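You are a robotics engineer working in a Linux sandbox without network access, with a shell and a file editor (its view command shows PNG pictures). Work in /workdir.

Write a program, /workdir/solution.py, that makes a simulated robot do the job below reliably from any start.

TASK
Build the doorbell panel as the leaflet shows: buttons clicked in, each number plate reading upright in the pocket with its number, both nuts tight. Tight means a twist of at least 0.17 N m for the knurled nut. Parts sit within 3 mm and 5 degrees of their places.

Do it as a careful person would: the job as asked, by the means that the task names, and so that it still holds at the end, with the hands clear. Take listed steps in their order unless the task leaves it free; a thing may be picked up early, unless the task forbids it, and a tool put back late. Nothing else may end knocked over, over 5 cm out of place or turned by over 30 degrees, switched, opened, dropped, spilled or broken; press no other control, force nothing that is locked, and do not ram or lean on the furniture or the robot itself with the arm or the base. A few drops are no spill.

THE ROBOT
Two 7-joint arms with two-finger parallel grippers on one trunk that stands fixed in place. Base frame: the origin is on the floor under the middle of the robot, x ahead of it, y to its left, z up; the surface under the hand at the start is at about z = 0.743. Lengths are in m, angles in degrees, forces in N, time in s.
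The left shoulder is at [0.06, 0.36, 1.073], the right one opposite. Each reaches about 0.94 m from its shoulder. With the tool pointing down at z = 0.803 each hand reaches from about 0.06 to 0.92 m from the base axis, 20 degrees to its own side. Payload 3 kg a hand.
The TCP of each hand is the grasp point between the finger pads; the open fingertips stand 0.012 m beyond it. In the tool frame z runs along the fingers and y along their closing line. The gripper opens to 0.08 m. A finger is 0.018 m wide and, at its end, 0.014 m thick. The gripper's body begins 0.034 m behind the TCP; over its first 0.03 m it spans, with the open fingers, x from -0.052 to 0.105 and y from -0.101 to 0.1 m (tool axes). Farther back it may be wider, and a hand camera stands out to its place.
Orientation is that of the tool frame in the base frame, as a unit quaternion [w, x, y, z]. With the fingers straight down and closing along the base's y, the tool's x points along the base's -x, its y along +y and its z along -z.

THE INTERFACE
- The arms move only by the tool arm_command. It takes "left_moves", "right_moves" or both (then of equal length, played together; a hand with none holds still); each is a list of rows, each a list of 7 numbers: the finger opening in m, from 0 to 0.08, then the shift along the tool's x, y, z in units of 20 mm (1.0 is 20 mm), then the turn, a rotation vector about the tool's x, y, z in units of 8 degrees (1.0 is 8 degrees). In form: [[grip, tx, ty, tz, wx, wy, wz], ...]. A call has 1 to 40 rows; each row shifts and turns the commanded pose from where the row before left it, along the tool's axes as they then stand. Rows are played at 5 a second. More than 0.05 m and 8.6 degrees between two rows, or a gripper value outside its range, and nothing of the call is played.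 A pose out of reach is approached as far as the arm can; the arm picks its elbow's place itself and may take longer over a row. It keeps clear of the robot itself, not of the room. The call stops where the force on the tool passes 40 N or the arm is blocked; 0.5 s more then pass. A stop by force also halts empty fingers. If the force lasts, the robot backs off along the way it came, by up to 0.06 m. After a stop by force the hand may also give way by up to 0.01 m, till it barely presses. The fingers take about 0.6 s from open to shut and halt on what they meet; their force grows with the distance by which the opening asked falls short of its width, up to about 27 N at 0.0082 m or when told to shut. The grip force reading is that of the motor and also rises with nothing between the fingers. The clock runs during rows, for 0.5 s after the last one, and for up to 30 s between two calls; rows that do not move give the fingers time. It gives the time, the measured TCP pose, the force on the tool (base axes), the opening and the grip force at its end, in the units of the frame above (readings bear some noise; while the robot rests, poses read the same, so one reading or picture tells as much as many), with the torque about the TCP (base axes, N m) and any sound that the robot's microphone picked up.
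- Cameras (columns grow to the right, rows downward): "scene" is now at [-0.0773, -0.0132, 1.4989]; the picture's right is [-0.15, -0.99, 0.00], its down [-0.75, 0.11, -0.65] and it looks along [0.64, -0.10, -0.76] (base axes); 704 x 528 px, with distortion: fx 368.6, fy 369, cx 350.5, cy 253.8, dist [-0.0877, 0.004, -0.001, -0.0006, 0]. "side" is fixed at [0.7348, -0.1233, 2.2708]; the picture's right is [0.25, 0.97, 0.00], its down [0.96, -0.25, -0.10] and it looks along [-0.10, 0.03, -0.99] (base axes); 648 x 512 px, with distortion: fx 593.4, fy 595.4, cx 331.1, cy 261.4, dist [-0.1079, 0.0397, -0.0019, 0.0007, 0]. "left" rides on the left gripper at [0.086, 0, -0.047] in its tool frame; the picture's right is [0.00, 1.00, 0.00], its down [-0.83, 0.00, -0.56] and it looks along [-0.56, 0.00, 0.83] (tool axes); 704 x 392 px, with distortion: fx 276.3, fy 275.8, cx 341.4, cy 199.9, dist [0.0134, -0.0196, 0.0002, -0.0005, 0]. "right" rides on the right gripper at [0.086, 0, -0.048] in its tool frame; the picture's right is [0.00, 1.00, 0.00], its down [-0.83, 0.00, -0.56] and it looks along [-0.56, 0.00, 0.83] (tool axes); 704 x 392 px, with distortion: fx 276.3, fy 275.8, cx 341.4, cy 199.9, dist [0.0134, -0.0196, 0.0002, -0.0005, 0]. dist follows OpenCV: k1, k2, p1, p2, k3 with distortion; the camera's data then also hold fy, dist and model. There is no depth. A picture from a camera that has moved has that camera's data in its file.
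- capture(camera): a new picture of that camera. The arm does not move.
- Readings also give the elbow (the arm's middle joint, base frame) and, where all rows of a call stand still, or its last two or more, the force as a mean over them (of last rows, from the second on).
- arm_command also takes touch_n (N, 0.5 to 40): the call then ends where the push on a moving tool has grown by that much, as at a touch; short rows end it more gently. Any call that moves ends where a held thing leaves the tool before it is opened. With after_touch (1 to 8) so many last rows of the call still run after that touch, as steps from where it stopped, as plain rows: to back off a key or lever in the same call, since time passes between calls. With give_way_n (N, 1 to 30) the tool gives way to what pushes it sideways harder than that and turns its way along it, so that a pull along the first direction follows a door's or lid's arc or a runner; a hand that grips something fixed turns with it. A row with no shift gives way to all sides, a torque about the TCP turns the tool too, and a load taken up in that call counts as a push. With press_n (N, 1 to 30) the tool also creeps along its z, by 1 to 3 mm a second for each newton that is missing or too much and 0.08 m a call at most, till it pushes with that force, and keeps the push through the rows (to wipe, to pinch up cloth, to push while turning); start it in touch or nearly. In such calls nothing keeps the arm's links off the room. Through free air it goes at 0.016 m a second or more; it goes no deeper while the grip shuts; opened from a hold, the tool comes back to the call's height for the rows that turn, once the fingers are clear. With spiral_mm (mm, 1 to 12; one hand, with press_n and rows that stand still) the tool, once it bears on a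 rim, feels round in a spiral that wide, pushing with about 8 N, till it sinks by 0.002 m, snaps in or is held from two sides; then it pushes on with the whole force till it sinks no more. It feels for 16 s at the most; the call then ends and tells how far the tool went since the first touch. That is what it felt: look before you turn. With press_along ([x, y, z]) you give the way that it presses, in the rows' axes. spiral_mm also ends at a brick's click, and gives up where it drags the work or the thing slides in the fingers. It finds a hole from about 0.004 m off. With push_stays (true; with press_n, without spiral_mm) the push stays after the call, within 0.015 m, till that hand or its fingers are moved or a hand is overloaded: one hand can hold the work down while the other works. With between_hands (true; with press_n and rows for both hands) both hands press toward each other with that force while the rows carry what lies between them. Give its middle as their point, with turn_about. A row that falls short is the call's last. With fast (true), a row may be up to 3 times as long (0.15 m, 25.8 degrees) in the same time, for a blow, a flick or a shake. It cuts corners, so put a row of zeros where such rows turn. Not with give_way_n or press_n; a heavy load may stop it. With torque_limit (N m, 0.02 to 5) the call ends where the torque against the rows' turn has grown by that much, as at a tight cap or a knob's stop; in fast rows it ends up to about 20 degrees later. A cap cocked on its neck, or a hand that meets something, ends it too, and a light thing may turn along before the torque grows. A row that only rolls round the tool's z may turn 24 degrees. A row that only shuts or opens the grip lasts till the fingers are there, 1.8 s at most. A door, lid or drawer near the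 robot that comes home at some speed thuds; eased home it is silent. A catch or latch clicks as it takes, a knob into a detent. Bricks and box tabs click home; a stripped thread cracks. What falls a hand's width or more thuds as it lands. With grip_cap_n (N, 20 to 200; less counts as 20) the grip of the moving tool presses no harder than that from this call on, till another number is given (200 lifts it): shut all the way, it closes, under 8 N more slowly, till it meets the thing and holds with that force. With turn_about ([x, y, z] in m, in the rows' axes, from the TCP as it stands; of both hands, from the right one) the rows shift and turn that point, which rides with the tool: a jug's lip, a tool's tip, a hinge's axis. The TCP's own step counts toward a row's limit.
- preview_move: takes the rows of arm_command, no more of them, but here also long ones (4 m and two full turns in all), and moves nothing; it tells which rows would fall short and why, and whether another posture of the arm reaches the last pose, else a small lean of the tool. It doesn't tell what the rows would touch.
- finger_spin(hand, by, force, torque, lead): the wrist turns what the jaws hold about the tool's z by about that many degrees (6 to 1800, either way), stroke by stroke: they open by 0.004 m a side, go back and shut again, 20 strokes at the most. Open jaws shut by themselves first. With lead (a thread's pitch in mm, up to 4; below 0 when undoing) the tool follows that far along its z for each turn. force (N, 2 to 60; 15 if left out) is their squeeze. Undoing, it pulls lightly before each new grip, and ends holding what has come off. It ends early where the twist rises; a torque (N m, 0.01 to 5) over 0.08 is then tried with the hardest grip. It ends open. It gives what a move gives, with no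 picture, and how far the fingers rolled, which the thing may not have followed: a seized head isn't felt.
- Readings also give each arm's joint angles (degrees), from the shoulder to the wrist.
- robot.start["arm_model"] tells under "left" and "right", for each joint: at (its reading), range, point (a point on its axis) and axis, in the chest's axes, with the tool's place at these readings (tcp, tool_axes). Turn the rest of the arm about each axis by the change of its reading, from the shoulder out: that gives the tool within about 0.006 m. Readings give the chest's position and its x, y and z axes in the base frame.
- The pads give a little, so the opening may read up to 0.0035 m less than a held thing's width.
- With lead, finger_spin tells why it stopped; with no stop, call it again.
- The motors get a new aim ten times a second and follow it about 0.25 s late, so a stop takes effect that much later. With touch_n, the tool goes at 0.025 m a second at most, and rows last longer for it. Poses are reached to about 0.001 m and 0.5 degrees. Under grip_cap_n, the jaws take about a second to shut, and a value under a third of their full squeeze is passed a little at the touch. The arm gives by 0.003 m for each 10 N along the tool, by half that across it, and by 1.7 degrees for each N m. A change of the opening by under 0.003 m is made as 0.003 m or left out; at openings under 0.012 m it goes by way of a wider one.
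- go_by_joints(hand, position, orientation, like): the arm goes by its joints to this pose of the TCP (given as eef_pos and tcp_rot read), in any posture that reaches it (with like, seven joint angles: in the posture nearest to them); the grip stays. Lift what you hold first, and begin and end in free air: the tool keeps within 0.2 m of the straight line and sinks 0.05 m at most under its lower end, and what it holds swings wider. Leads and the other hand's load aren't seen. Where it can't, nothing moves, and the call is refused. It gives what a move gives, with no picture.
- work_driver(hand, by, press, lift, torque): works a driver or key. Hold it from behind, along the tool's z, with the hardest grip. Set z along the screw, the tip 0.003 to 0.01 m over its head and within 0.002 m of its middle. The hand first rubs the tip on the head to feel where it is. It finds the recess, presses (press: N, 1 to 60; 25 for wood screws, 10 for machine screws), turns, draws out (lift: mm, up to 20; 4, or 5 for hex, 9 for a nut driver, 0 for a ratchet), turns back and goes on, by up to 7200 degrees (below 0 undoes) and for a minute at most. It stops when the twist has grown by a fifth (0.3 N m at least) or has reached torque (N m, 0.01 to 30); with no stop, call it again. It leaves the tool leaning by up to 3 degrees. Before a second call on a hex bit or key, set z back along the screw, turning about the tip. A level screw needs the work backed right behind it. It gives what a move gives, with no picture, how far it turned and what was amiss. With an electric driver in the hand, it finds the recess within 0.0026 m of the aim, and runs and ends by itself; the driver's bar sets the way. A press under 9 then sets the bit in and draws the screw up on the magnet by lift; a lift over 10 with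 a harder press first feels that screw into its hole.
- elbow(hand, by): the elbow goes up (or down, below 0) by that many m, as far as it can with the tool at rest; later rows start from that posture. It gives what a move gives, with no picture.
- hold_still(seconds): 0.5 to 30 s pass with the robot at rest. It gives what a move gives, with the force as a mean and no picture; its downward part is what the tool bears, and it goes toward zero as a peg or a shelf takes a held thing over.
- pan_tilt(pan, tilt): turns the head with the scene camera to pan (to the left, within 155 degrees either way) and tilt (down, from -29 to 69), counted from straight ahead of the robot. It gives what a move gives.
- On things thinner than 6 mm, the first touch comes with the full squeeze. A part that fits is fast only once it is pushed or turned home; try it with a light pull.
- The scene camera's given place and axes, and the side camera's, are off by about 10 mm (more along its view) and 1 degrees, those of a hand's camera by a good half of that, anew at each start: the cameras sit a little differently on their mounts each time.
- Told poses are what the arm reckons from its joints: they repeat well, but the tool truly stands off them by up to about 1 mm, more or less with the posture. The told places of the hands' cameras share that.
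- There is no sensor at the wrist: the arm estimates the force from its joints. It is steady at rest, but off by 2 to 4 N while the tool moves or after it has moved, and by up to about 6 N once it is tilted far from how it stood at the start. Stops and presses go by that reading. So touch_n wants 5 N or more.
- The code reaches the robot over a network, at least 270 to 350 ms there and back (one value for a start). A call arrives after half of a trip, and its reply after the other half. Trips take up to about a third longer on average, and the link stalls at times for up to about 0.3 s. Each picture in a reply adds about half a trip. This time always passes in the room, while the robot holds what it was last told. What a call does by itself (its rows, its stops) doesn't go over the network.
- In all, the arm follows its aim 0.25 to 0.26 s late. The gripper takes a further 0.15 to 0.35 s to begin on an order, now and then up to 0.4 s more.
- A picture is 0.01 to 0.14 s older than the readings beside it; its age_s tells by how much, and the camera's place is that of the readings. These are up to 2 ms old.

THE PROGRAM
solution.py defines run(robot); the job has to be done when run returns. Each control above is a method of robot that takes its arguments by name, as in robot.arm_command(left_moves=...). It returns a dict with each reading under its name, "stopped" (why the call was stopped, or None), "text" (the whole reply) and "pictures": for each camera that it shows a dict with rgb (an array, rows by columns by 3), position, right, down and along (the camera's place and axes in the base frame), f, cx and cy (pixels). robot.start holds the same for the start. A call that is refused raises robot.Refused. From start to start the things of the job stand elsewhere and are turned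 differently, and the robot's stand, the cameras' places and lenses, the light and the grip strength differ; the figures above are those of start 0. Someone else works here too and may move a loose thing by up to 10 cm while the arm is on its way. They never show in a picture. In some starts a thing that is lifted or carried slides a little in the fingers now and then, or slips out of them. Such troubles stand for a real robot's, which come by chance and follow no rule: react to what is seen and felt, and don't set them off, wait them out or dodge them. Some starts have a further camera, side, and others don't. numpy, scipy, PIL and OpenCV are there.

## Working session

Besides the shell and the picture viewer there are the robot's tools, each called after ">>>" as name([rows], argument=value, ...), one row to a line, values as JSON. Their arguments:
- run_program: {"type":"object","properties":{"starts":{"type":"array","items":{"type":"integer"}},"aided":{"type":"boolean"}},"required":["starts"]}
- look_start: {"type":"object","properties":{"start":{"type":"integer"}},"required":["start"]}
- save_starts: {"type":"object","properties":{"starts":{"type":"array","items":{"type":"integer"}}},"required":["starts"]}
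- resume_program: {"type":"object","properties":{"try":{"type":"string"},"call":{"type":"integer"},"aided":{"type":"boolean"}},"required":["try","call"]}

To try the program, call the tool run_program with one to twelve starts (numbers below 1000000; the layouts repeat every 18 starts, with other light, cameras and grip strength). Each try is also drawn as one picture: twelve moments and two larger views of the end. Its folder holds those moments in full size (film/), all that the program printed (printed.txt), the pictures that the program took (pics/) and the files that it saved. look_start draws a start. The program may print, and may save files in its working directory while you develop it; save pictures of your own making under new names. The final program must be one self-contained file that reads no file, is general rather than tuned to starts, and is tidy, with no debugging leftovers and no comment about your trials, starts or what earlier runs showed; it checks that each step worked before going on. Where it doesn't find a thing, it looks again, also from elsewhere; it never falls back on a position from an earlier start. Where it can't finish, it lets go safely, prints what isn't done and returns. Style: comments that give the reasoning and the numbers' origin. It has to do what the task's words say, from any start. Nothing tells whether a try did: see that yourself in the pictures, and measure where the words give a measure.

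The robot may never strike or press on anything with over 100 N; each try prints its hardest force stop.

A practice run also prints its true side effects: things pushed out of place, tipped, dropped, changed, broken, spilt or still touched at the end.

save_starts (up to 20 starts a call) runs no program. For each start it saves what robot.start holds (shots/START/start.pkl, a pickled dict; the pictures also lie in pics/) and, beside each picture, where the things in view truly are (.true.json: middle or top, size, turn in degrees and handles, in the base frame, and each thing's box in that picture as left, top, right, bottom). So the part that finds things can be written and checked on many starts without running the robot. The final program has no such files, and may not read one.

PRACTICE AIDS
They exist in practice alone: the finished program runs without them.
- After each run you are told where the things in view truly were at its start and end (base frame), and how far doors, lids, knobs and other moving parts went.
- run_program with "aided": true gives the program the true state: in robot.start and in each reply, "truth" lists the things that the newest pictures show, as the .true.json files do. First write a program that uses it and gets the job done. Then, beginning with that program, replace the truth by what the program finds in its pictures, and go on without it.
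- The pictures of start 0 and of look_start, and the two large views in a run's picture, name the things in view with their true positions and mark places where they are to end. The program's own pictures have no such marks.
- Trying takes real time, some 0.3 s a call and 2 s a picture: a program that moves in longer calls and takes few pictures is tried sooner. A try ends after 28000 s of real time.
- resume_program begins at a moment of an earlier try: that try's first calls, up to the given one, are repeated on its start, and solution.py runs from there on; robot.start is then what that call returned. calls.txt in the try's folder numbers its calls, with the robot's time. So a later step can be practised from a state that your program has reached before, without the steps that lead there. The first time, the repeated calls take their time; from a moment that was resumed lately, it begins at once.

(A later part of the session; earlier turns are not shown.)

```bash
cd /workdir && cat src/40_arm.py src/45_motion.py
```

```text
# ======================================================================================
# The room and the arms
# ======================================================================================

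# Furniture as boxes (low corner, high corner). The walls and the letter boxes (with their
# knobs) stand 8 mm and more proud of where the pictures put them.
FURNITURE = [
    ((*BENCH[0], BENCH_Z - 0.06), (*BENCH[1], BENCH_Z)),
    ((*MAT[0], BENCH_Z - 0.01), (*MAT[1], MAT_Z)),
    ((*-PANEL_HALF, MAT_Z - 0.01), (*PANEL_HALF, 0.0)),
    ((0.410, 0.200, BENCH_Z), (0.610, 0.450, BENCH_Z + 0.04)),  # two cloths
    ((-0.480, 0.320, BENCH_Z), (-0.180, 0.515, BENCH_Z + 0.08)),
    ((0.558, -0.348, 0.135), (1.0, 0.230, 0.750)),  # letter boxes
    ((0.546, 0.045, 0.180), (1.0, 0.090, 0.620)),  # their two columns of knobs
    ((0.546, -0.222, 0.180), (1.0, -0.177, 0.620)),
    ((0.740, -2.0, -1.0), (1.5, 1.0, 2.0)),  # right wall
    ((-1.5, -2.0, -1.0), (-0.610, 1.0, 2.0)),  # left wall
    ((-1.5, -2.0, -1.0), (-0.585, -0.290, 2.0)),  # its door frame
    ((-1.5, -0.600, 0.200), (-0.540, -0.360, 0.360)),  # the door's handle
    ((-1.5, -0.290, 0.420), (-0.570, 0.100, 0.800)),  # switches on the left wall
    ((-1.0, 0.180, 0.580), (1.0, 1.0, 2.0)),  # shelf
] + [((*stud - 3 * MM, -0.01), (*stud + 3 * MM, STUD_TOP)) for stud in STUDS]

LEAFLET_SIZE = np.array([0.400, 0.290])
LEAFLET_LEAN = 20  # back from upright


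class Room:
    """What the arms must keep clear of, apart from the parts."""

    def __init__(self):
        # Till it has been seen, the leaflet is taken to fill all the space behind the tape.
        self.leaflet = None
        self.margin = 40 * MM  # for travel; it shrinks once the panel is measured

    def clearance(self, points):
        nearest = np.full(points.shape[:-1], 1.0)
        flat = points.reshape(-1, 3)
        first, last = flat.min(0, initial=9) - 0.15, flat.max(0, initial=-9) + 0.15
        for low, high in FURNITURE:
            if np.all(last > low) and np.all(first < high):
                nearest = np.minimum(nearest, box_distance(points, low, high))
        width, height = LEAFLET_SIZE
        frame, half = self.leaflet, width / 2 + 10 * MM
        if frame is None:
            frame, half = shift(y=TAPE[1, 1]) @ turn(X, -LEAFLET_LEAN), 0.35
        local = placed(inverse(frame), points)
        return np.minimum(nearest, box_distance(local, (-half, -8 * MM, -0.05),
                                                (half, 0.15, height + 10 * MM)))


def finger_points(gap):
    """Points (tool frame) on the pads and the lower stems, close enough to catch a stud."""
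    x, y, z = grid(np.linspace(-1, 1, 4) * FINGER_HALF_WIDTH,
                   np.linspace(0.1 * MM, FINGER_THICKNESS, 3), [TIP, 3 * MM, -6 * MM])
    stem_x, back = grid(np.linspace(-1, 1, 3) * 10 * MM, [0.4, 1.0])
    x, z = np.r_[x, stem_x], np.r_[z, -6 * MM - 22 * MM * back]
    y = np.r_[y, 16 * MM + 12 * MM * back] + gap / 2
    return np.r_[np.c_[x, y, z], np.c_[x, -y, z]]


def hand_spheres():
    """Spheres (x, y, z, radius in the tool frame) that cover gripper, camera and wrist."""
    body = [(x, y, z, 0.014) for x in (-0.020, 0.020) for y in np.linspace(-0.09, 0.09, 9)
            for z in (-0.046, -0.072, -0.098)]
    bulge = [(-0.043, y, -0.043, 0.012) for y in np.linspace(-0.09, 0.09, 7)]
    camera = [(x, y, z, 0.012) for x in (0.075, 0.095) for y in (-0.014, 0.014)
              for z in (-0.043, -0.066)] + [(0.060, 0, -0.085, 0.018)]
    wrist = [(0, 0, z, 0.050) for z in (-0.135, -0.170, -0.207, -0.245)]
    return np.array(body + bulge + camera + wrist + [(-0.060, 0, -0.125, 0.032)])


HAND_SPHERES = hand_spheres()
STRAIGHT_ELBOW = 27  # the fourth joint's reading at full reach


class Kinematics:
    """One arm's joints, after the robot's own description of them. Base frame."""

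    def __init__(self, start, side):
        model = start["arm_model"][side]
        chest = pose(start["chest position"], np.array(start["chest axes"]).T)
        self.at, self.limits = np.array(model["at"]), np.array(model["range"]) + [4, -4]
        self.limits[3, 0] = STRAIGHT_ELBOW + 3
        self.points = placed(chest, model["point"])
        self.axes = unit(rotated(chest, model["axis"]))
        tool_axes = Rotation.from_matrix(np.array(model["tool_axes"]).T).as_matrix()
        self.tool = chest @ pose(model["tcp"], tool_axes)
        self.twists = np.zeros((7, 4, 4))
        self.twists[:, :3, :3] = np.cross(np.eye(3), self.axes[:, None])
        self.twists[:, :3, 3] = np.cross(self.points, self.axes)
        # Spheres on the links: the joint they follow, the centre, the radius. The forearm
        # meets the wrist 0.08 m to one side; both sides are covered.
        upper, elbow, wrist = self.points[2], self.points[3], self.points[4]
        inward = self.axes[5] * (1 if side == "right" else -1)
        self.links = ([(2, upper, 0.07), (4, wrist, 0.058), (4, wrist + 0.08 * inward, 0.055)]
                      + [(3, elbow + s * self.axes[3], 0.065) for s in (-0.055, 0.055)]
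                      + [(4, wrist + s * (elbow - wrist) + 0.04 * inward, 0.075) for s in (0.3, 0.6)])

    def chain(self, joints):
        """How each link has moved from the described posture: 7 poses for each posture."""
        angles = np.radians(joints - self.at)[..., None, None]
        steps = np.eye(4) + np.sin(angles) * self.twists + (1 - np.cos(angles)) * (self.twists @ self.twists)
        for i in range(1, 7):
            steps[..., i, :, :] = steps[..., i - 1, :, :] @ steps[..., i, :, :]
        return steps

    def forward(self, joints):
        """The tool's pose and its Jacobian (6 x 7, for radians)."""
        chain = self.chain(joints)
        tool = chain[..., 6, :, :] @ self.tool
        axes = np.einsum("...jab,jb->...ja", chain[..., :3, :3], self.axes)
        points = np.einsum("...jab,jb->...ja", chain[..., :3, :3], self.points) + chain[..., :3, 3]
        levers = np.cross(axes, tool[..., None, :3, 3] - points)
        return tool, np.swapaxes(np.concatenate([levers, axes], -1), -1, -2)

    def approach(self, joints, goals, moving, rounds):
        """Damped Newton steps of some joints toward the goals: the joints, and which got there."""
        joints = joints.copy()
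        for _ in range(rounds):
            tool, jacobian = self.forward(joints)
            spin = 0.5 * np.cross(tool[:, :3, :3], goals[:, :3, :3], axis=1).sum(2)
            error = np.concatenate([goals[:, :3, 3] - tool[:, :3, 3], spin], 1)
            across = np.swapaxes(jacobian[:, :, moving], 1, 2)
            normal = across @ jacobian[:, :, moving] + 1e-4 * np.eye(len(moving))
            step = np.degrees(np.linalg.solve(normal, across @ error[..., None])[..., 0])
            joints[:, moving] += step / np.maximum(1, np.abs(step).max(1, keepdims=True) / 25)
        return joints, length(error) < 1e-3

    def slack(self, joints):
        """How far the joints stay inside their working range."""
        return np.minimum(joints - self.limits[:, 0], self.limits[:, 1] - joints).min(-1)

    def solve(self, goals, tuck=0.0):
        """Joint angles for a stack of tool poses, and which of them are in reach.

        The third joint is set by tuck: at zero the elbow is up, else it leans to one side.
        """
        out = goals[:, :3, 3] - 0.2 * goals[:, :3, 2] - self.points[0]
        joints = np.tile([0.0, 10, -tuck, 115, 0, 55, 0], (len(goals), 1))
        joints[:, 0] = np.degrees(np.arctan2(out[:, 1], out[:, 0])) * self.axes[0, 2] + tuck
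        local = inverse(self.forward(joints)[0]) @ goals
        roll = np.arctan2(local[:, 1, 0] - local[:, 0, 1], local[:, 0, 0] + local[:, 1, 1])
        joints[:, 6] = np.degrees(roll) * np.sign(self.axes[6] @ self.tool[:3, 2])
        joints, there = self.approach(joints, goals, [0, 1, 3, 4, 5, 6], 14)
        middle = self.limits.mean(1)
        joints = middle + wrapped(joints - middle)
        # Straight moves of the tool get neither to a flipped wrist nor out of a tightly folded elbow.
        return joints, there & (self.slack(joints) > 3) & (np.abs(joints[:, 4]) < 85) & (joints[:, 3] < 164)

    def follow(self, joints, poses):
        """The joint angles along a path, and where it is in reach.

        The robot moves its joints as little as it can, so its posture depends on the way.
        """
        postures, there = [joints[None]], []
        for goal in poses:
            posture, reached = self.approach(postures[-1], goal[None], list(range(7)), 4)
            postures.append(posture)
            there.append(reached[0] and self.slack(posture[0]) > min(0, self.slack(joints) - 6))
        return np.concatenate(postures[1:]), np.array(there)

    def spheres(self, joints):
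        """Centres and radii of spheres that cover the arm and the hand without its fingers."""
        chain = self.chain(joints)
        links = [placed(chain[..., joint, :, :], centre[None]) for joint, centre, _ in self.links]
        hand = placed(chain[..., 6, :, :] @ self.tool, HAND_SPHERES[:, :3])
        return (np.concatenate(links + [hand], -2),
                np.r_[[radius for _, _, radius in self.links], HAND_SPHERES[:, 3]])


def heading(tool):
    """The yaw that aim() would have been given for this pose."""
    local = tool @ inverse(DOWN)
    return np.degrees(np.arctan2(local[..., 1, 0] - local[..., 0, 1], local[..., 0, 0] + local[..., 1, 1]))


def blend(start, goal, share, spin=0.0):
    """Poses on the straight way from start to goal, which turns by spin about the vertical."""
    share = np.asarray(share, float)
    lean = rotation_vector(inverse(start) @ turn(Z, -spin) @ goal)
    poses = turn(Z, spin * share) @ start @ turn(lean, np.degrees(share))
    poses[..., :3, 3] = start[:3, 3] + share[..., None] * (goal[:3, 3] - start[:3, 3])
    return poses


def steps(start, goal, speed, spin=0.0):
    """The way from start to goal as one pose for each row."""
    lean = apart(turn(Z, spin) @ start, goal)[1]
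    rows = max(apart(start, goal)[0] / (speed * ROW_TIME), (abs(spin) + lean) / ROW_TURN)
    rows = int(np.ceil(rows - 1e-3))
    return blend(start, goal, np.arange(1, rows + 1) / rows, spin) if rows else np.zeros((0, 4, 4))


def through(poses):
    return np.concatenate([steps(a, b, CARRY_SPEED) for a, b in zip(poses, poses[1:])])


ROW_TIME, ROW_TURN, MOST_ROWS = 0.2, 8.4, 40
FREE_SPEED, CARRY_SPEED, CLOSE_SPEED = 0.22, 0.14, 0.05  # m/s
CRUISE = 45 * MM  # the lowest point of a travelling hand: above all that stands on the panel
HOP = -6 * MM  # the same for a short way beside the panel: above the loose parts
TUCK = 40  # degrees of the third joint that take the elbow away from the walls
CAMERA = np.array([0.086, 0, -0.047])  # in the tool frame
SIGHT = unit(np.array([-0.42, 0, 0.907]))  # toward the middle of the picture's part without fingers


class Arm:
    """One arm with its hand camera. Its methods take and give poses in the panel's frame."""

    def __init__(self, robot, side, room, panel):
        self.robot, self.side, self.room = robot, side, room
        self.kinematics = Kinematics(robot.start, side)
        self.calibration = Calibration(panel)
        self.reading = robot.start
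        self.commanded = self.told  # base frame
        self.mount = inverse(self.told) @ View(robot.start["pictures"][side]).told
        self.grip = OPEN
        self.part = None  # what it holds
        self.sounds = []  # what was heard while it moved
        self.other = None
        self.ready = False  # till it is calibrated
        self.rest = None  # the posture in which it waits while the other arm works

    # ---- Readings ----

    def read(self, name):
        return np.array(self.reading[f"{self.side}_{name}"], float)

    @property
    def told(self):
        return pose(self.read("eef_pos"), Rotation.from_quat(np.roll(self.read("tcp_rot"), -1)).as_matrix())

    @property
    def panel(self):
        return self.calibration.panel

    @property
    def tool(self):
        return inverse(self.panel) @ self.told

    @property
    def aimed(self):
        return inverse(self.panel) @ self.commanded

    @property
    def shoulder(self):
        return placed(inverse(self.panel), self.kinematics.points)[0]

    @property
    def load(self):
        """Points on what it holds, in the tool frame."""
        return placed(self.part.held, self.part.shape.hull) if self.part else np.zeros((0, 3))

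    def look(self):
        view = View(self.robot.capture(camera=self.side)["pictures"][self.side])
        view.told_tool, view.gap = view.told @ inverse(self.mount), float(self.read("finger_gap"))
        self.calibration.apply(view)
        return view

    # ---- Planning ----

    def easy_heading(self, place):
        """The tool's heading at a place that leaves the wrist in the middle of its range."""
        out = place - self.shoulder
        return np.degrees(np.arctan2(-out[..., 0], out[..., 1]))

    def strain(self, places):
        """How far the places lie outside the ring in which the arm is neither folded nor stretched."""
        radius = length((places - self.shoulder)[..., :2])
        return np.abs(radius - np.clip(radius, 0.42, 0.72)) * self.ready

    def spheres(self, joints):
        centres, radii = self.kinematics.spheres(joints)
        return placed(inverse(self.panel), centres), radii

    def room_around(self, joints, reached, berth=0.04):
        """How far each posture keeps from the room, the resting other arm and full reach; -1 beyond it."""
        result = np.full(len(joints), -1.0)
        if reached.any():
            centres, radii = self.spheres(joints[reached])
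            nearest = self.room.clearance(centres)
            if self.other.rest is not None:
                others, sizes = self.other.spheres(self.other.rest)
                large = sizes > 0.02  # grown by the berth, these cover the other gripper too
                nearest = np.minimum(nearest, (length(centres[:, :, None] - others[large]) - sizes[large]).min(2) - berth)
            spare_reach = 0.045 * MM * (joints[reached, 3] - STRAIGHT_ELBOW) ** 2
            result[reached] = np.minimum((nearest - radii).min(1), spare_reach)
        return result

    def leeway(self, goals):
        """The room around the arm at each pose, with the elbow tucked in where that helps."""
        result = self.room_around(*self.kinematics.solve(self.panel @ goals), 0.08)
        for tuck in (TUCK, -TUCK):
            tight = (result > -0.08) & (result < 0.03)
            if tight.any():
                tucked = self.room_around(*self.kinematics.solve(self.panel @ goals[tight], tuck), 0.08)
                result[tight] = np.maximum(result[tight], tucked)
        return result

    def first_fit(self, goals, costs, margin):
        """The cheapest of the poses that the arm reaches with that much leeway, or None."""
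        for chunk in np.array_split(np.argsort(costs), len(goals) // 120 + 1):
            good = chunk[self.leeway(goals[chunk]) > margin] if len(chunk) else []
            if len(good):
                return goals[good[0]]
        return None

    def lowest(self, tools):
        """Height of the lowest point of the hand and its load."""
        tips = placed(tools, np.r_[finger_points(self.read("finger_gap")), self.load])[..., 2]
        body = placed(tools, HAND_SPHERES[:, :3])[..., 2] - HAND_SPHERES[:, 3]
        return np.minimum(tips.min(-1), body.min(-1))

    def viewpoint(self, target, distance, yaw=0.0, pitch=25.0, roll=0.0):
        """The reachable pose that comes nearest to this way of looking at the target."""
        farther, turned, pitched, rolled = grid([1, 1.25, 1.6], np.arange(-80, 81, 20),
                                                np.arange(-60, 31, 10), np.arange(-45, 46, 15))
        goals = (aim(target, yaw + turned, pitch + pitched, roll + rolled)
                 @ pose(-CAMERA - distance * farther[:, None] * SIGHT))
        costs = ((farther - 1) / 0.4) ** 2 + (turned / 40) ** 2 + (pitched / 25) ** 2 + (rolled / 25) ** 2
        high = (self.lowest(goals) > 0.03) & (goals[:, 2, 2] < -0.6)
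        return self.first_fit(goals[high], costs[high], self.room.margin)

    def way_up(self, tool, room_at):
        """Poses that lead up to cruising height, first as far as needed out from under what hangs above."""
        low, high = (shift(z=max(0.0, height - self.lowest(tool))) @ tool for height in (HOP, CRUISE))
        sidesteps = shift(-np.sign(tool[0, 3]) * np.array([0, 0.025, 0.05, 0.08]))
        ways = [np.array([tool, low, inward @ low, inward @ high]) for inward in sidesteps]

        def shortfall(way):
            room = room_at(way)
            return max(min(room[0] - 2 * MM, self.room.margin) - room.min(), 0)

        return min(ways, key=shortfall) if shortfall(ways[0]) else ways[0]

    def routes(self, goal):
        """Ways to the goal, the shortest first: up, across by way of open space, and down.

        Each is a first leg, a posture to take after it (or None), and a second leg.
        """
        speed = CARRY_SPEED if self.part else FREE_SPEED
        start, joints = self.aimed, self.read("joint angles")
        rise = self.way_up(start, lambda way: self.room_around(*self.kinematics.follow(joints, self.panel @ way)))
        fall = self.way_up(goal, self.leeway)[::-1]
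        # The wrist's range is under a full turn, so it decides which way round to go.
        change = self.kinematics.solve(self.panel @ goal[None])[0][0] - joints
        by_joints = (change[0] + change[2]) * self.kinematics.axes[0, 2] + change[6] * self.kinematics.axes[6, 2]
        likely = by_joints + wrapped(heading(goal) - heading(start) - by_joints)
        hub = np.array([np.clip(self.shoulder[0], -0.2, 0.2), max(self.shoulder[1] + 0.4, -0.3), 0.12])
        hub[1] = max(hub[1], -0.12) if self.part else hub[1]  # a load stays over the bench
        detours = (0, 0), (0.25, 1), (0.5, 0), (0.55, 1), (0.85, 0.2), (1, 1)
        for spin, (pull, sideways) in itertools.product((likely, likely - np.copysign(360, likely)), detours):
            near, far = (blend(end, aim(hub + (1 - sideways) * (end[:3, 3] - hub) * X, heading(end)), pull)
                         for end in (rise[-1], fall[0]))
            up, across = np.concatenate([through(rise), steps(rise[-1], near, speed)]), steps(near, far, speed, spin)
            down = np.concatenate([steps(far, fall[0], speed), through(fall), goal[None]])
            yield np.concatenate([up, across]), None, down
            for tuck in (0, TUCK, -TUCK):
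                postures, reached = self.kinematics.solve(self.panel @ np.array([far, near]), tuck)
                if reached[0]:
                    yield np.concatenate([up, across]), postures[0], down
                if reached[1]:
                    yield up, postures[1], np.concatenate([across, down])

    def route(self, goal, onward, drift):
        """The first way that is clear, together with the poses that are to follow it."""
        joints = self.read("joint angles")
        here = self.room_around(joints[None], np.array([True]))[0]
        there = self.leeway(np.array([goal, *onward])).min()
        best = -np.inf, None
        for first, posture, second in self.routes(goal):
            early = self.kinematics.follow(joints, self.panel @ np.array([self.aimed, *first]))
            late = self.kinematics.follow(early[0][-1] if posture is None else posture,
                                          self.panel @ np.array([*second, *onward]))
            # Near its ends a way can't be roomier than they are.
            spare = min(self.room_around(*early).min() - min(self.room.margin, here - MM, there - MM),
                        self.room_around(*late).min() - min(self.room.margin, max(there - MM, 3 * MM)))
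            aloft = np.concatenate([first, second])
            aloft = aloft[self.lowest(aloft) > CRUISE - MM]
            if self.part and len(aloft):
                spare = min(spare, self.room.clearance(placed(aloft, self.load)).min() - 15 * MM)
            if spare > best[0]: why = (here, there, spare, early, late) #dev
            if spare >= 0 and abs(late[0][-1, 2]) < drift + (0 if posture is None else TUCK):
                return first, posture, second
            if spare > best[0]:
                best = spare, (first, posture, second)
        if best[0] < -max(min(self.room.margin, here, there) - 2 * MM, MM):
            log('NOWAY here %.3f there %.3f spare %.3f' % why[:3], culprit(self, *why[3]), '|', culprit(self, *why[4]), 'from', self.aimed[:3, 3], 'to', goal[:3, 3], joints.round(), [self.kinematics.solve(self.panel @ goal[None], t)[0][0].round() for t in (0, TUCK, -TUCK)], heading(self.aimed), heading(goal)) #dev
            raise NoWay(f"the {self.side} arm finds no clear way")
        return best[1]

    # ---- Moving ----

    def call(self, control, **arguments):
        """Runs a control after which the commanded pose is the measured one. Returns why it was stopped."""
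        self.reading = getattr(self.robot, control)(**arguments)
        self.commanded = self.told
        self.sounds += re.findall("snap|pop", str(self.reading.get("heard")))
        if self.part:
            self.part.frame = self.tool @ self.part.held
            if self.read("finger_gap") < EMPTY_GAP or "left the tool" in (self.reading["stopped"] or ""):
                lost, self.part = self.part, None
                raise Trouble(f"the {lost.shape.name} slipped out of the fingers")
        return self.reading["stopped"]

    def send(self, rows, **options):
        return self.call("arm_command", **{f"{self.side}_moves": [[self.grip, *map(float, row)] for row in rows]}, **options)

    def play(self, poses, **options):
        """Moves through the poses, one to a row. Returns why it was stopped, or None."""
        for first in range(0, len(poses), MOST_ROWS - 1):
            # Rows are relative, so the first one makes up for what the last call was off by.
            chunk = np.array([self.told, self.commanded, *(self.panel @ poses[first:first + MOST_ROWS - 1])])
            moves = inverse(chunk[:-1]) @ chunk[1:]
            stop = self.send(np.c_[moves[:, :3, 3] / (20 * MM), np.degrees(rotation_vector(moves)) / 8], **options)
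            if stop:
                return stop
            distance, angle = apart(self.told, chunk[-1])
            if distance > 6 * MM or angle > 2.5:
                return "it fell short"
            self.commanded = chunk[-1]
        return None

    def glide(self, goal, speed=CLOSE_SPEED, **options):
        """Goes straight to the goal. Returns why it was stopped, or None."""
        return self.play(np.concatenate([steps(self.aimed, goal, speed), goal[None]]), **options)

        self.grip, aimed = float(np.clip(opening, 0, OPEN)), self.commanded
        if not self.send(np.zeros((1, 6))):
            self.commanded = aimed

    def rise(self, height, **options):
        goal = shift(z=height) @ self.aimed
        # A finger that grazes a fitted part can stop the first try.
        return self.glide(goal, **options) and (bool(options) or self.glide(goal))

    def take_posture(self, joints):
        """Swings the elbow while the tool stays where it is. Returns why it was stopped, or None."""
        goal, start = self.commanded, self.read("joint angles")
        quaternion = np.roll(Rotation.from_matrix(goal[:3, :3]).as_quat(), 1)
        # On the way the tool dips with the square of the swing: by 50 mm for 60 degrees, by 9 mm for 25.
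        for like in np.linspace(start, joints, int(np.abs(joints - start).max() / 25) + 2)[1:]:
            try:
                stop = self.call("go_by_joints", hand=self.side, position=goal[:3, 3].tolist(),
                                 orientation=quaternion.tolist(), like=like.tolist())
            except self.robot.Refused as refusal:
                stop = str(refusal)
            if stop:
                return stop
        return None

    def go(self, goal, *onward):
        """Goes to the goal through free air, in a posture that also suits the onward poses."""
        # The elbow is put back up once it has drifted, since the calibration holds best there.
        for drift in (30 if onward else TUCK + 10, 90, np.inf):
            if self.read("joint angles")[3] < STRAIGHT_ELBOW + 4:  # from there it could bend the wrong way
                self.commanded = pose(0.012 * unit(self.kinematics.points[0] - self.told[:3, 3])) @ self.told
                self.take_posture(self.kinematics.solve(self.commanded[None])[0][0])
            first, posture, second = self.route(goal, onward, drift)
            if posture is None:
                stop = self.play(np.concatenate([first, second]))
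            else:
                stop = self.play(first) or self.take_posture(posture) or self.play(second)
            if not stop:
                return
        raise Trouble(f"the {self.side} arm didn't get there: {stop}")

    def travel(self, goal, *onward):
        """Like go(), but the other arm makes room, and an empty hand may go by way of its rest."""
        self.other.park()
        try:
            self.go(goal, *onward)
        except NoWay:
            if self.part:
                raise
            self.park()
            self.go(goal, *onward)

    def choose_rest(self):
        """A posture drawn back to the arm's own side, as far as the walls allow."""
        outward = 1 if self.side == "left" else -1
        swing, radius = grid(np.arange(-50, 46, 5), [0.34, 0.40])
        goals = (pose(self.kinematics.points[0]) @ turn(Z, outward * swing - 90)
                 @ aim(np.c_[0 * radius, radius, 0 * radius - 0.05]))
        joints, reached = self.kinematics.solve(goals)
        room = self.room_around(joints, reached)
        best = np.argmin(100 * radius - swing + 3000 * np.maximum(0.06 - room, 0))
        self.rest = joints[best] if room[best] > 0.02 else self.read("joint angles")

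    def park(self):
        goal = self.kinematics.forward(self.rest)[0]
        if apart(self.told, goal)[0] > 0.03:
            self.go(inverse(self.panel) @ goal)
```

```bash
cd /workdir && cat src/50_plan.py src/36_bench.py; cat dev/x_nut.py dev/t_monte.py dev/report.py
```

```text
# ======================================================================================
# Choosing grasps, and places to set a part down
# ======================================================================================

APPROACH = 28 * MM  # a grasp begins this far back along the fingers
RELEASE = 5 * MM  # the jaws open this much between the fitted parts; 3 mm is the least that they do
STAGE = np.array([0.03, -0.15])  # the free strip of mat before the panel, which both arms reach


class Move:
    """One carry: the arm, the tool's pose and opening for the grasp, and whether it ends in the seat."""

    def __init__(self, arm, grasp, opening, direct, cost=0.0):
        self.arm, self.grasp, self.opening, self.direct, self.cost = arm, grasp, opening, direct, cost


def squared(shape, held):
    """The part's pose in the tool frame once the pads have centred and squared it."""
    handle = held @ pose(shape.handle)
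    if shape.round:
        line = unit(Y - held[1, 2] * held[:3, 2])
    else:
        axis = np.argmax(np.abs(held[1, :2]))
        line = held[:3, axis] * np.sign(held[1, axis])
    twist = unit(np.cross(line, Y)) * np.radians(angle_between(line, Y))
    return nudged(handle, np.r_[-handle[1, 3] * Y, twist]) @ pose(-shape.handle)


def hand_clearance(inventory, tools, openings, part):
    """How far the fingers keep from the ground, and the whole hand from all else but the part."""
    body = inventory.clearance(placed(tools, HAND_SPHERES[:, :3]), part) - HAND_SPHERES[:, 3]
    shut = finger_points(0.0)
    fingers = placed(tools, shut + np.sign(shut[:, 1:2]) * Y * np.reshape(openings, (-1, 1, 1)) / 2)
    return (inventory.room.clearance(fingers).min(1),
            np.minimum(inventory.from_parts(fingers, part).min(1), body.min(1) - MM))


def grasps(inventory, part, final, leans, slide=0.0, skews=(0,)):
    """Tool poses, openings and costs of the grasps that touch nothing else.

    A final grasp is one with which the part goes into its place; the others may reach deeper.
    A lean about the closing line serves for righting a part, and lengthens the arm's reach.
    A slide takes the fingers off the part's middle, and a skew turns them away from its sides.
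    """
    shape, frame = part.shape, part.frame
    if shape.round and part.tilt > 1:  # so that its level diameter is among the choices
        level = unit(np.cross(Z, frame[:3, 2]) + 1e-9 * frame[:3, 0])
        frame = pose(part.place, np.c_[level, np.cross(frame[:3, 2], level), frame[:3, 2]])
    sides = np.array(shape.sides[:1] if final else shape.sides, float)
    # Where a side slopes, the hand follows it wholly, by half or not at all.
    side, around, lean, aside, skew, levelled, depth, spare = grid(
        np.arange(len(sides)), np.arange(0, 360, 15 if shape.round else 180),
        leans, np.unique([-slide, slide]), skews, [0] if part.level else [0, 0.5, 1],
        shape.depth + np.array([0, -3] if final else [3, 0, -3]) * MM, np.array([14, 7]) * MM)
    closing = rotated(frame, turn(Z, sides[side, 0] + around)[:, :3, 0])
    slope = np.degrees(np.arcsin(np.clip(closing[:, 2], -1, 1)))
    tools = (aim(placed(frame, [shape.handle])[0], np.degrees(np.arctan2(closing[:, 1], closing[:, 0])) + skew)
             @ shift(aside) @ turn(X, slope * (1 - levelled)) @ turn(Y, lean)
             @ shift(np.clip(lean / 7, -4, 4) * MM, 0, depth - TIP))  # the pads' lowest corner goes under the middle
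    if shape in PLATES:  # fingertips that close level with the top of the flange jam on it, with up to 75 N
        corners = placed(inverse(frame) @ tools, [(x, 0, TIP) for x in (-FINGER_HALF_WIDTH, FINGER_HALF_WIDTH)])
        under = np.maximum(-corners[..., 2].min(1), 0)
        tools = pose(np.outer(under * (under < 4.5 * MM), frame[:3, 2])) @ tools
    extents = 2 * np.abs(rotated(frame, shape.hull) @ tools[:, :3, 1].T).max(0)
    widths = np.where(skew == 0, sides[side, 1] * MM, extents)
    costs = (np.abs(slope * levelled) / 8 + np.abs(slope) / 30 + (depth.max() - depth) / (2.5 * MM)
             + (spare < spare.max()) * 0.6 + np.abs(lean) / 100 + 3 * np.abs(np.sin(np.radians(2 * skew))))

    keep = ((np.abs(slope) < 35) & (np.abs(slope * levelled) < 20) & ((levelled == 0) | (np.abs(slope) > 8))
            & (widths + spare < OPEN))
    tools, widths, openings, costs = tools[keep], widths[keep], (widths + spare)[keep], costs[keep]
    ground, others = np.min([hand_clearance(inventory, tools @ shift(z=-back), gaps, part) for back, gaps in
                             ((0, widths), (0, openings), (APPROACH / 2, openings))], 0)
    clear = (ground > 0.8 * MM) & (others > 1.5 * MM)
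    return tools[clear], openings[clear], (costs + np.maximum(6 * MM - others, 0) / (3 * MM))[clear]


def reachable(arm, part, tools, openings, costs, extra_cost=None):
    """Yields those of the grasps that the arm can make, the best first: tool pose, opening, cost."""
    costs = costs + RANDOM.random(len(costs)) * max(part.troubles - 1, 0)  # so as not to fail the same way again
    for failed in part.failed_grasps if len(tools) else []:
        costs[apart(failed, tools)[1] < 7] = np.inf
    costs = costs + np.abs(wrapped(heading(tools) - arm.easy_heading(part.place))) / 180
    if extra_cost and len(tools):
        costs = costs + extra_cost(tools)
    order = np.argsort(costs)[:np.isfinite(costs).sum()]
    for first in range(0, len(order), 100):
        chunk = order[first:first + 100]
        leeway = np.minimum(arm.leeway(tools[chunk]), arm.leeway(tools[chunk] @ shift(z=-APPROACH)))
        cramped = costs[chunk] + np.maximum(12 * MM - leeway, 0) / (12 * MM)
        for index in np.argsort(cramped):
            if leeway[index] > 3 * MM:
                yield tools[chunk[index]], openings[chunk[index]], cramped[index]


def seat_pose(arm, inventory, part, held, seat, shut=False):
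    """The tool's pose with the part in its seat, or None. The fingers are around the part, or shut on top of it."""
    tools = seat @ turn(Z, np.arange(0, 360, 15) if part.shape.round else [0]) @ inverse(held)
    ground, others = hand_clearance(inventory, tools, 0 if shut else part.shape.sides[0][1] * MM + RELEASE - MM, part)
    costs = np.maximum(5 * MM - others, 0) / MM + np.abs(wrapped(heading(tools) - arm.easy_heading(seat[:3, 3]))) / 90
    clear = (ground > 0.3 * MM) & (others > 0)
    return arm.first_fit(tools[clear], costs[clear], 3 * MM)


def direct_move(arm, inventory, part, seat, leans):
    """A move that takes the part straight to its seat, or None."""
    if part.tilt < 3:
        for grasp, opening, _ in itertools.islice(reachable(arm, part, *grasps(inventory, part, True, leans)), 16):
            if seat_pose(arm, inventory, part, inverse(grasp) @ part.frame, seat) is not None:
                return Move(arm, grasp, opening, True)
    return None


# The camera side of the hand clears the mat down to about -28 degrees, the other up to 43.
GRASP_LEANS = [-28, -25, -21, -15, -8, 0, 10, 20, 28, 34, 39, 43]
RELEASE_PITCHES = np.array([-27, -24, -21, -18, -12, -6, 0, 10, 20, 28, 34, 39])


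def landing(shape, frames):
    """The tilt at which parts that are let go in these poses come to rest, and their fall to it."""
    falls = angle_between(rotated(frames, shape.rests[:, 2, :3]), Z)
    rest_tilts = angle_between(shape.rests[:, 2, :3], Z)
    if shape.round:
        falls = np.abs(angle_between(frames[..., :3, 2], Z)[..., None] - rest_tilts)
    else:  # a plate lies on either of two opposite sides alike
        falls = np.minimum(falls, angle_between(rotated(frames @ turn(Z, 180), shape.rests[:, 2, :3]), Z))
    rest = np.where(falls[..., 0] < shape.self_righting, 0, np.argmin(falls + 360 * (rest_tilts < 1), -1))
    return rest_tilts[rest], np.take_along_axis(falls, rest[..., None], -1)[..., 0]


def landing_cost(shape, frames):
    tilt, fall = landing(shape, frames)
    return tilt / 12 + (fall / 16) ** 2 + 20 * (fall > 38)


def free_spots(inventory, part):
    """Places on the mat with room for the part and for the fingers around it."""
    spots = plane(MAT[0] + 0.045, MAT[1] - 0.045, 0.025, MAT_Z + 0.05).reshape(-1, 3)
    room = np.minimum(box_distance(spots, (*-PANEL_HALF, -1), (*PANEL_HALF, 1)),
                      inventory.from_parts(spots - 0.045 * Z, part, 0.2))
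    needed = min(part.shape.radius + 0.035, 0.15)
    return spots[room >= min(needed, np.sort(room)[-6])]


def set_down_pose(arm, inventory, part, held):
    """The tool's pose for setting the held part on the mat, as nearly upright as may be, and its cost."""
    shape = part.shape
    outcomes = landing_cost(shape, aim((0, 0, 0), 0, RELEASE_PITCHES) @ held)
    spots = free_spots(inventory, part)
    spot, yaw, pitch = grid(np.arange(len(spots)), np.arange(-180, 180, 20),
                            np.flatnonzero(outcomes < outcomes.min() + 9))
    tools = aim(spots[spot], yaw, RELEASE_PITCHES[pitch])
    askew = 0 if shape.round else angle_between((tools @ held)[:, :3, 0], X) / (40 if shape is FACE_PLATE else 300)
    awkward = length(spots[:, :2] - STAGE) / 0.12 + (2 * arm.strain(spots) + arm.other.strain(spots)) / 0.05
    costs = (outcomes[pitch] + awkward[spot] + askew
             + np.abs(wrapped(yaw - arm.easy_heading(spots[spot]))) / 300)
    order = np.argsort(costs)
    for first in range(0, min(len(order), 6000), 300):
        chunk = order[first:first + 300]
        frames = lowered(shape, tools[chunk] @ held)
        goals = frames @ inverse(held)
        ground, others = hand_clearance(inventory, goals, OPEN, part)
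        good = (ground > 0.3 * MM) & (others > 3 * MM) & inside(placed(frames, shape.hull), MAT, 0.03).all(1)
        good &= (ground_height(placed(frames, shape.skin)) < 0).all(1)
        if good.any():
            good[good] = np.minimum(arm.leeway(goals[good]), arm.leeway(shift(z=0.05) @ goals[good]) / 4) > 3 * MM
        # One that will still lie tipped has to point where a leaning hand can get at its top.
        tipped_over = good & (landing(shape, frames)[0] > 0)
        if tipped_over.any():
            tops = frames[tipped_over, :3, 2]
            again = aim(frames[tipped_over, :3, 3] + 12 * MM * Z, np.degrees(np.arctan2(-tops[:, 0], tops[:, 1])), 39)
            good[tipped_over] = (arm.leeway(again) > 3 * MM) & (hand_clearance(inventory, again, OPEN, part)[1] > 3 * MM)
        if good.any():
            return goals[good][0], costs[chunk][good][0]
    return None, np.inf


def staging_move(arm, inventory, part):
    """The best move that sets the part on the mat for another grasp, or None."""
    def best_landing(tools):
        frames = aim((0, 0, 0), 0, RELEASE_PITCHES[1:]) @ (inverse(tools) @ part.frame)[:, None]
        return landing_cost(part.shape, frames).min(1)

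    # At the end of the arm's reach, or close to something else, an ever poorer grasp has to do.
    slides = [slide for slide in np.array([0, 3.5, 7.5, 14]) * MM if slide < 0.55 * part.shape.radius]
    squarely, anyhow = (GRASP_LEANS, [0]), ([-15, 0, 20], [-40, -20, 20, 40, 90])
    moves = []
    for (leans, skews), slide in itertools.product((squarely, anyhow), slides):
        options = reachable(arm, part, *grasps(inventory, part, False, leans, slide, skews), best_landing)
        for grasp, opening, cost in itertools.islice(options, 4):
            goal, more = set_down_pose(arm, inventory, part, squared(part.shape, inverse(grasp) @ part.frame))
            if goal is not None:
                cost += more - best_landing(grasp[None])[0] + slide / MM
                moves.append(Move(arm, grasp, opening, False, cost))
        if moves:
            return min(moves, key=lambda move: move.cost)
    return None
class Part:
    def __init__(self, shape, frame):
        self.shape, self.frame = shape, frame
        self.held = None  # its pose in the frame of the tool that grasped it
        self.troubles = self.carries = 0
        self.failed_grasps = []  # where it lies now

    @property
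    def place(self):
        return self.frame[:3, 3]

    @property
    def tilt(self):
        return angle_between(self.frame[:3, 2], Z)

    @property
    def level(self):
        """Whether it lies as it can on level ground."""
        return landing(self.shape, self.frame)[1] < 1

    def distance(self, points):
        return self.shape.distance(placed(inverse(self.frame), points))


# The kit, the most distinct kinds first: what is found is blanked out for the kinds after it.
KIT = {FACE_PLATE: 1, **{plate: 1 for plate in PLATES}, SPEAKER: 1, BUTTON: 8, NUT: 2}
POSSIBLE_FIT, GOOD_FIT, SURE_FIT = 0.3, 0.45, 0.7


class Inventory:
    """Where the parts are: loose on the bench, or fitted to the panel."""

    def __init__(self, room):
        self.room, self.loose, self.fitted = room, [], []
        self.refuted = []  # finds that a closer look didn't bear out
        self.panel = np.eye(4)  # it lies loose on the mat, and a push from the side shifts it

    def move_panel(self, frame):
        for part in self.fitted:
            part.frame = frame @ inverse(self.panel) @ part.frame
        self.panel = frame

    def missing(self, shape):
        return KIT[shape] - sum(part.shape is shape for part in self.loose + self.fitted)

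    def from_parts(self, points, skip=None, horizon=0.06):
        """Distance of each point from all parts but one, up to the horizon."""
        nearest = np.full(points.shape[:-1], horizon)
        for part in self.loose + self.fitted:
            near = length(points - part.place) < part.shape.radius + horizon
            if part is not skip and near.any():
                nearest[near] = np.minimum(nearest[near], part.distance(points[near]))
        return nearest

    def clearance(self, points, skip=None):
        return np.minimum(self.room.clearance(points), self.from_parts(points, skip))

    def surface(self, points, skip=None):
        """The height of what a thing would lie on at each point: the ground or an upright part."""
        heights = ground_height(points)
        for part in self.loose + self.fitted:
            near = length(points[..., :2] - part.place[:2]) < part.shape.radius
            if part is not skip and part.tilt < 3 and near.any():
                tops = part.place[2] + part.shape.relief(placed(inverse(part.frame), points[near]))
                heights[near] = np.maximum(heights[near], tops)
        return heights

    def search(self, views, corners):
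        """Looks between the corners for all parts that aren't accounted for."""
        raster = plane(np.maximum(corners[0], BENCH[0] + 8 * MM), np.minimum(corners[1], BENCH[1]), 3 * MM)
        raster[..., 2] = self.surface(raster) + 8 * MM
        for view, part in itertools.product(views, self.loose + self.fitted):
            view.blank(part)
        for shape in filter(self.missing, KIT if views else []):
            places = [place for place in likely_places(shape, views, raster)
                      if self.clearance(place[None])[0] > 0 and best_views(views, place)]
            fits = []
            for place in places[:self.missing(shape) + 3]:
                frame = locate(shape, place, best_views(views, place), self.surface)
                doubt = sum(part.shape is shape and part.distance(frame[None, :3, 3])[0] < 10 * MM for part in self.refuted)
                fits.append((quality(shape, frame, best_views(views, place)) - 0.2 * doubt, Part(shape, frame)))
                if sum(goodness > SURE_FIT for goodness, _ in fits) == KIT[shape]:
                    break
            for goodness, part in sorted(fits, key=lambda fit: -fit[0]):
                part.quality = goodness #dev
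                log('  find', shape.name, (part.place * 1000).round(), 'tilt %.0f q %.2f' % (part.tilt, goodness), 'need', self.missing(shape), 'free', self.clearance(part.place[None])[0] > 3 * MM) #dev
                free = self.room.clearance(part.place) > 0 and self.from_parts(part.place[None]) > 3 * MM
                if goodness > POSSIBLE_FIT and self.missing(shape) and free:
                    self.loose.append(part)
                    for view in views:
                        view.blank(part)

    def update_around(self, target, views):
        """Forgets the neighbours of a part that are gone, and looks for newcomers."""
        for part in list(self.loose):
            if part is not target and length(part.place - target.place) < 0.1 + part.shape.radius:
                matching, shown = colour_match(part.shape, part.frame[None], views[-2:])
                if (shown > 0.5 and matching < -0.15 * shown) or target.distance(part.place[None]) < 0:
                    log('gone', part.shape.name, part.place, matching, shown) #dev
                    self.loose.remove(part)
        if any(map(self.missing, KIT)):
            self.search(views, [target.place[:2] - 0.1, target.place[:2] + 0.1])
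def _tighten(self, arm, part, seat):
    aside = (part.place - seat[:3, 3]) * [1, 1, 0]
    middle = seat[:3, 3] + aside - unit(aside) * min(length(aside) / 2, 0.5 * MM)
    facing = arm.easy_heading(middle) + 45; proud = THREAD_START
    def straddle():
        arm.go(aim(middle + (TIP + 0.023) * Z, facing), aim(middle + TIP * Z, facing))
        arm.set_grip(34 * MM)
        arm.glide(aim(middle + (TIP + max(proud, 1.5 * MM)) * Z, facing), touch_n=FIRM_TOUCH)
    def moment(n=4):
        m = [arm.read('moment')[2]]
        for _ in range(n):
            arm.call('hold_still', seconds=0.5); m.append(arm.read('moment')[2])
        return np.array(m)
    for by in (1800, 900):
        straddle(); arm.call("finger_spin", hand=arm.side, by=by, lead=1.0, torque=0.3); arm.grip = float(arm.read("finger_gap")); proud -= 3 * MM
        log('X spin', arm.reading['fingers rolled'], arm.reading['stopped'])
    first = not any(p.shape is NUT for p in self.inventory.fitted)
    straddle(); arm.call("finger_spin", hand=arm.side, by=140 if first else 900, lead=1.0, torque=0.3); arm.grip = float(arm.read("finger_gap"))
    log('X spin', arm.reading['fingers rolled'], arm.reading['stopped'])
    for rep in range(2):
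        straddle(); arm.send([[0, 0, 0, 0, 0, 0.5]]); log('X free', moment(6))
        arm.set_grip(0); log('X grip', arm.read('grasp_force'), moment(6))
        for k in range(14 if first and rep == 0 else 6):
            arm.send([[0, 0, 0, 0, 0, 1.0]]); log('X turn', round(heading(arm.tool) - facing), arm.read('finger_gap'), moment(), arm.reading.get('heard'))
        arm.set_grip(34 * MM); log('X open', moment(6))
    return True
Job.tighten = _tighten
STEPS = STEPS[17:]
"""Dry runs of set-up and planner on random stands and layouts: t_monte.py first count [-v]."""
exec(open('/workdir/dev/lib.py').read())
import traceback
V='-v' in sys.argv
LAY,PANELS=pickle.load(open('/workdir/tmp/layouts.pkl','rb'))
EVENTS=[]
def log(*a):
    if V: print(*a)
    if str(a[0]).startswith(('NOWAY','TROUBLE')): EVENTS.append(' '.join(map(str,a)))
Arm.look=lambda a: 'view'
def _add(c,view): c.panel=TRUE[0]; c.sightings.append(1); return True
Calibration.add=_add; Inventory.search=lambda *a: None; TRUE=[None,None]
def find_leaflet(v): return TRUE[1]
class Noisy(DryRobot):
    worst=(1,'')
    def arm_command(s,**k):
        n='left' if 'left_moves' in k else 'right'; K=s.kin[n]; st=s.state=dict(s.state)
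        T=pose(st[n+'_eef_pos'],Rotation.from_quat(np.roll(st[n+'_tcp_rot'],-1)).as_matrix()); path=[]
        for r in np.array(k[n+'_moves']):
            assert length(r[1:4])<=2.5 and length(r[4:])*8<=8.6,r
            T=T@pose(r[1:4]*.02,Rotation.from_rotvec(np.radians(r[4:]*8)).as_matrix()); s.t+=.2; path.append(T)
        s.t+=.8; T=path[-1]=nudged(T,G.normal(size=6)*[.0003,.0003,.0003,.002,.002,.002])
        q0=np.array(st[n+'_joint angles']); q=K.follow(q0,np.array(path))[0]
        c,r=K.spheres(q); c=placed(inverse(TRUE[0]),c); d=s.room.clearance(c)-r
        if d.min()<s.worst[0] and d.min()<d[0].min(): i,j=np.unravel_index(d.argmin(),d.shape); s.worst=(d.min(),'%s sphere %d at %s t%.0f'%(n,j,c[i,j].round(2),s.t))
        null=np.linalg.svd(K.forward(q[-1])[1])[2][-1]; q=K.follow(q[-1]+null*G.normal()*.05*np.abs(q[-1]-q0)[:6].max(),T[None])[0][-1]
        st[n+'_eef_pos']=T[:3,3]; st[n+'_tcp_rot']=np.roll(Rotation.from_matrix(T[:3,:3]).as_quat(),1); st[n+'_joint angles']=q
        st[n+'_finger_gap']=max(k[n+'_moves'][0][0],.02)
        return st
class Dry(Job):
    def find_panel(s): return nudged(TRUE[0],G.normal(size=6)*[.012,.012,.007,0,0,.03])
    def inspect(s,arm,part):
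        yaw=arm.easy_heading(part.place)+(0,25,-25)[s.troubles%3]; n=0
        for t,p,r in ((0,15,-20),(0,15,20),(-70,-5,0),(70,-5,0)):
            if n<2: n+=bool(s.look_at(arm,part.place,.22 if part.shape is FACE_PLATE else .15,yaw+t,p,r))
        if n<2: raise Trouble('no view')
    def pick(s,part,move):
        arm=move.arm; arm.grip=move.opening; part.failed_grasps.append(move.grasp); arm.travel(move.grasp@shift(z=-APPROACH),move.grasp); part.failed_grasps.pop(); arm.glide(move.grasp)
        part.held=squared(part.shape,inverse(arm.tool)@part.frame); s.inventory.loose.remove(part); arm.part=part; arm.rise(.02)
    def set_down(s,arm):
        part=arm.part; Job.set_down(s,arm); tilt,fall=landing(part.shape,part.frame)
        axis=unit(np.cross(Z,part.frame[:3,2])); part.frame=lowered(part.shape,nudged(part.frame,np.r_[0,0,0,axis*np.radians(tilt-part.tilt)]))
    def measure_slip(s,arm): pass
    def hunt(s,shape,near,rounds): pass
    def press_home(s,arm,*a): arm.rise(.01); return True
    def tighten(s,arm,part,seat):
        f=arm.easy_heading(seat[:3,3])+45; arm.go(aim(seat[:3,3]+.035*Z,f),aim(seat[:3,3]+TIP*Z,f)); return True
def layout(room):
    parts=[Part(FACE_PLATE,lowered(FACE_PLATE,shift(-.307,-.105)))]
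    for sh in [SPEAKER,*PLATES,NUT,NUT]+[BUTTON]*8:
        while True:
            x,y=(G.uniform(-.52,-.19),G.uniform(-.06,.16)) if sh is BUTTON else (G.uniform(.19,.48),G.uniform(-.19,.13))
            if G.random()<.1: x,y=np.array([x,y])+G.normal(size=2)*.05
            f=lowered(sh,shift(x,y)@turn(Z,G.uniform(0,360))@sh.rests[G.integers(len(sh.rests)) if G.random()<.15 and sh is not SPEAKER else 0])
            h=placed(f,sh.hull)
            if np.ptp(ground_height(h))==0 and ground_height(h)[0]<-.02 and inside(h,BENCH,-.01).all() and room.clearance(h+.012*Z).min()>.008 and all(p.distance(h).min()>.012 for p in parts): break
        parts.append(Part(sh,f))
    return parts
first,count=[int(a) for a in sys.argv[1:3]]
for seed in range(first,first+count):
    G=np.random.default_rng(seed); RANDOM=np.random.default_rng(0); t=time.time(); r=Noisy(G.choice(sorted(PANELS)))
    yaw=G.uniform(-8,8); mid=np.array([G.uniform(-.08,.11),G.uniform(-.70,-.45)])
    if G.random()<.08: yaw=G.choice([-1,1])*G.uniform(20,45); mid=np.array([-np.sign(yaw)*.08,G.uniform(-.72,-.6)])
    TRUE[0]=inverse(shift(*mid,-G.uniform(.772,.79))@turn(Z,90+yaw)@shift(-.06)); TRUE[1]=LAY[G.integers(18)]['leaflet']
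    r.room=Room(); r.room.leaflet=TRUE[1]; job=Dry(r); out=[]; EVENTS.clear()
    try:
        job.set_up(); job.inventory.loose=layout(r.room); out.append('arms %d, setup events %d'%(len(job.arms),len(EVENTS)))
        for shape,seat in STEPS:
            EVENTS.clear()
            try: job.fit(shape,seat); out+=['%s: %d troubles'%(shape.name,job.troubles)]*(job.troubles>0)
            except Trouble as e:
                held=[a for a in job.arms if a.part]
                p=held[0].part if held else max([p for p in job.inventory.loose if p.shape is shape],key=lambda p:p.troubles+p.carries)
                out.append('\n    FAILED %s: %s tilt %.0f yaw %.0f carries %d'%(e,(p.place*1000).round(),p.tilt,np.degrees(np.arctan2(p.frame[1,0],p.frame[0,0])),p.carries))
                out+=['\n      '+x[:230] for x in EVENTS if 'NOWAY' in x][-1:]
                if held: held[0].part=None
                else: job.inventory.loose.remove(p)
                job.inventory.fitted.append(Part(shape,seat))
        job.finish()
    except Exception as e: out.append('\n    CRASH '+(str(e) if isinstance(e,Trouble) else traceback.format_exc()[-500:]))
    print(seed,mid.round(2),'yaw %.0f'%yaw,'cpu %.0f'%(time.time()-t),'worst %.3f %s'%r.worst if r.worst[0]<.002 else '','; '.join(out),flush=True)
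"""One compact line of events per run."""
import sys,re,glob
for pat in sys.argv[1:]:
  for f in sorted(glob.glob(f'/workdir/runs/{pat}*/trace.txt'),key=lambda f:int(f.split('start')[1].split('/')[0])):
    out=[]; step=-1; snaps=0
    for l in open(f):
        m=re.match(r'\[(\d+) \d+s\] (.*)',l)
        if not m: continue
        n,t=m.groups(); e=None
        if t.startswith('=== STEP'): step=int(t.split()[2])
        elif t.startswith('TROUBLE'): e='!'+t[8:].replace('the ','')+'@'+n
        elif t.startswith('SLIP'): e='slip%.1f'%float(t.split()[1])
        elif t.startswith('spiral'): e='sp'+t.split()[1]+'>'+t.split()[3]
        elif t.startswith('PANEL'): v=[float(x) for x in re.findall(r'[-\d.e]+',t[6:])]; e='P(%.1f,%.1f,%.1f)'%(v[0],v[1],v[5])
        elif t.startswith('TWIST'): e='TW'+('+' if 'torque' in t else '-')+'%.0f'%((-float(t.split()[-1])+90)%360-90)
        elif 'finger_spin' in t: e='spin'+re.search(r"rolled': '(\d+)",t).group(1)
        elif t.startswith(('REFUSED','NOWAY','look_at','gone','CHAOS')): e=t[:28]+'@'+n
        if 'leant' in t: e='LEANT@'+n
        if 'passed its limit' in t: e='F40@'+n
        if 'blocked' in t: e='BLOCKED@'+n
        if "'heard'" in t:
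            h=re.search(r"'heard': '([^']*)'",t).group(1)
            if h=='snap': snaps+=1
            else: e='HEARD '+h+'@'+n
        if e: out.append((step,e))
    s=''; last=None
    for st,e in out: s+=(' |%d '%st if st!=last else ' ')+e; last=st
    print(f.split('/')[-2],'snaps',snaps,s)
```

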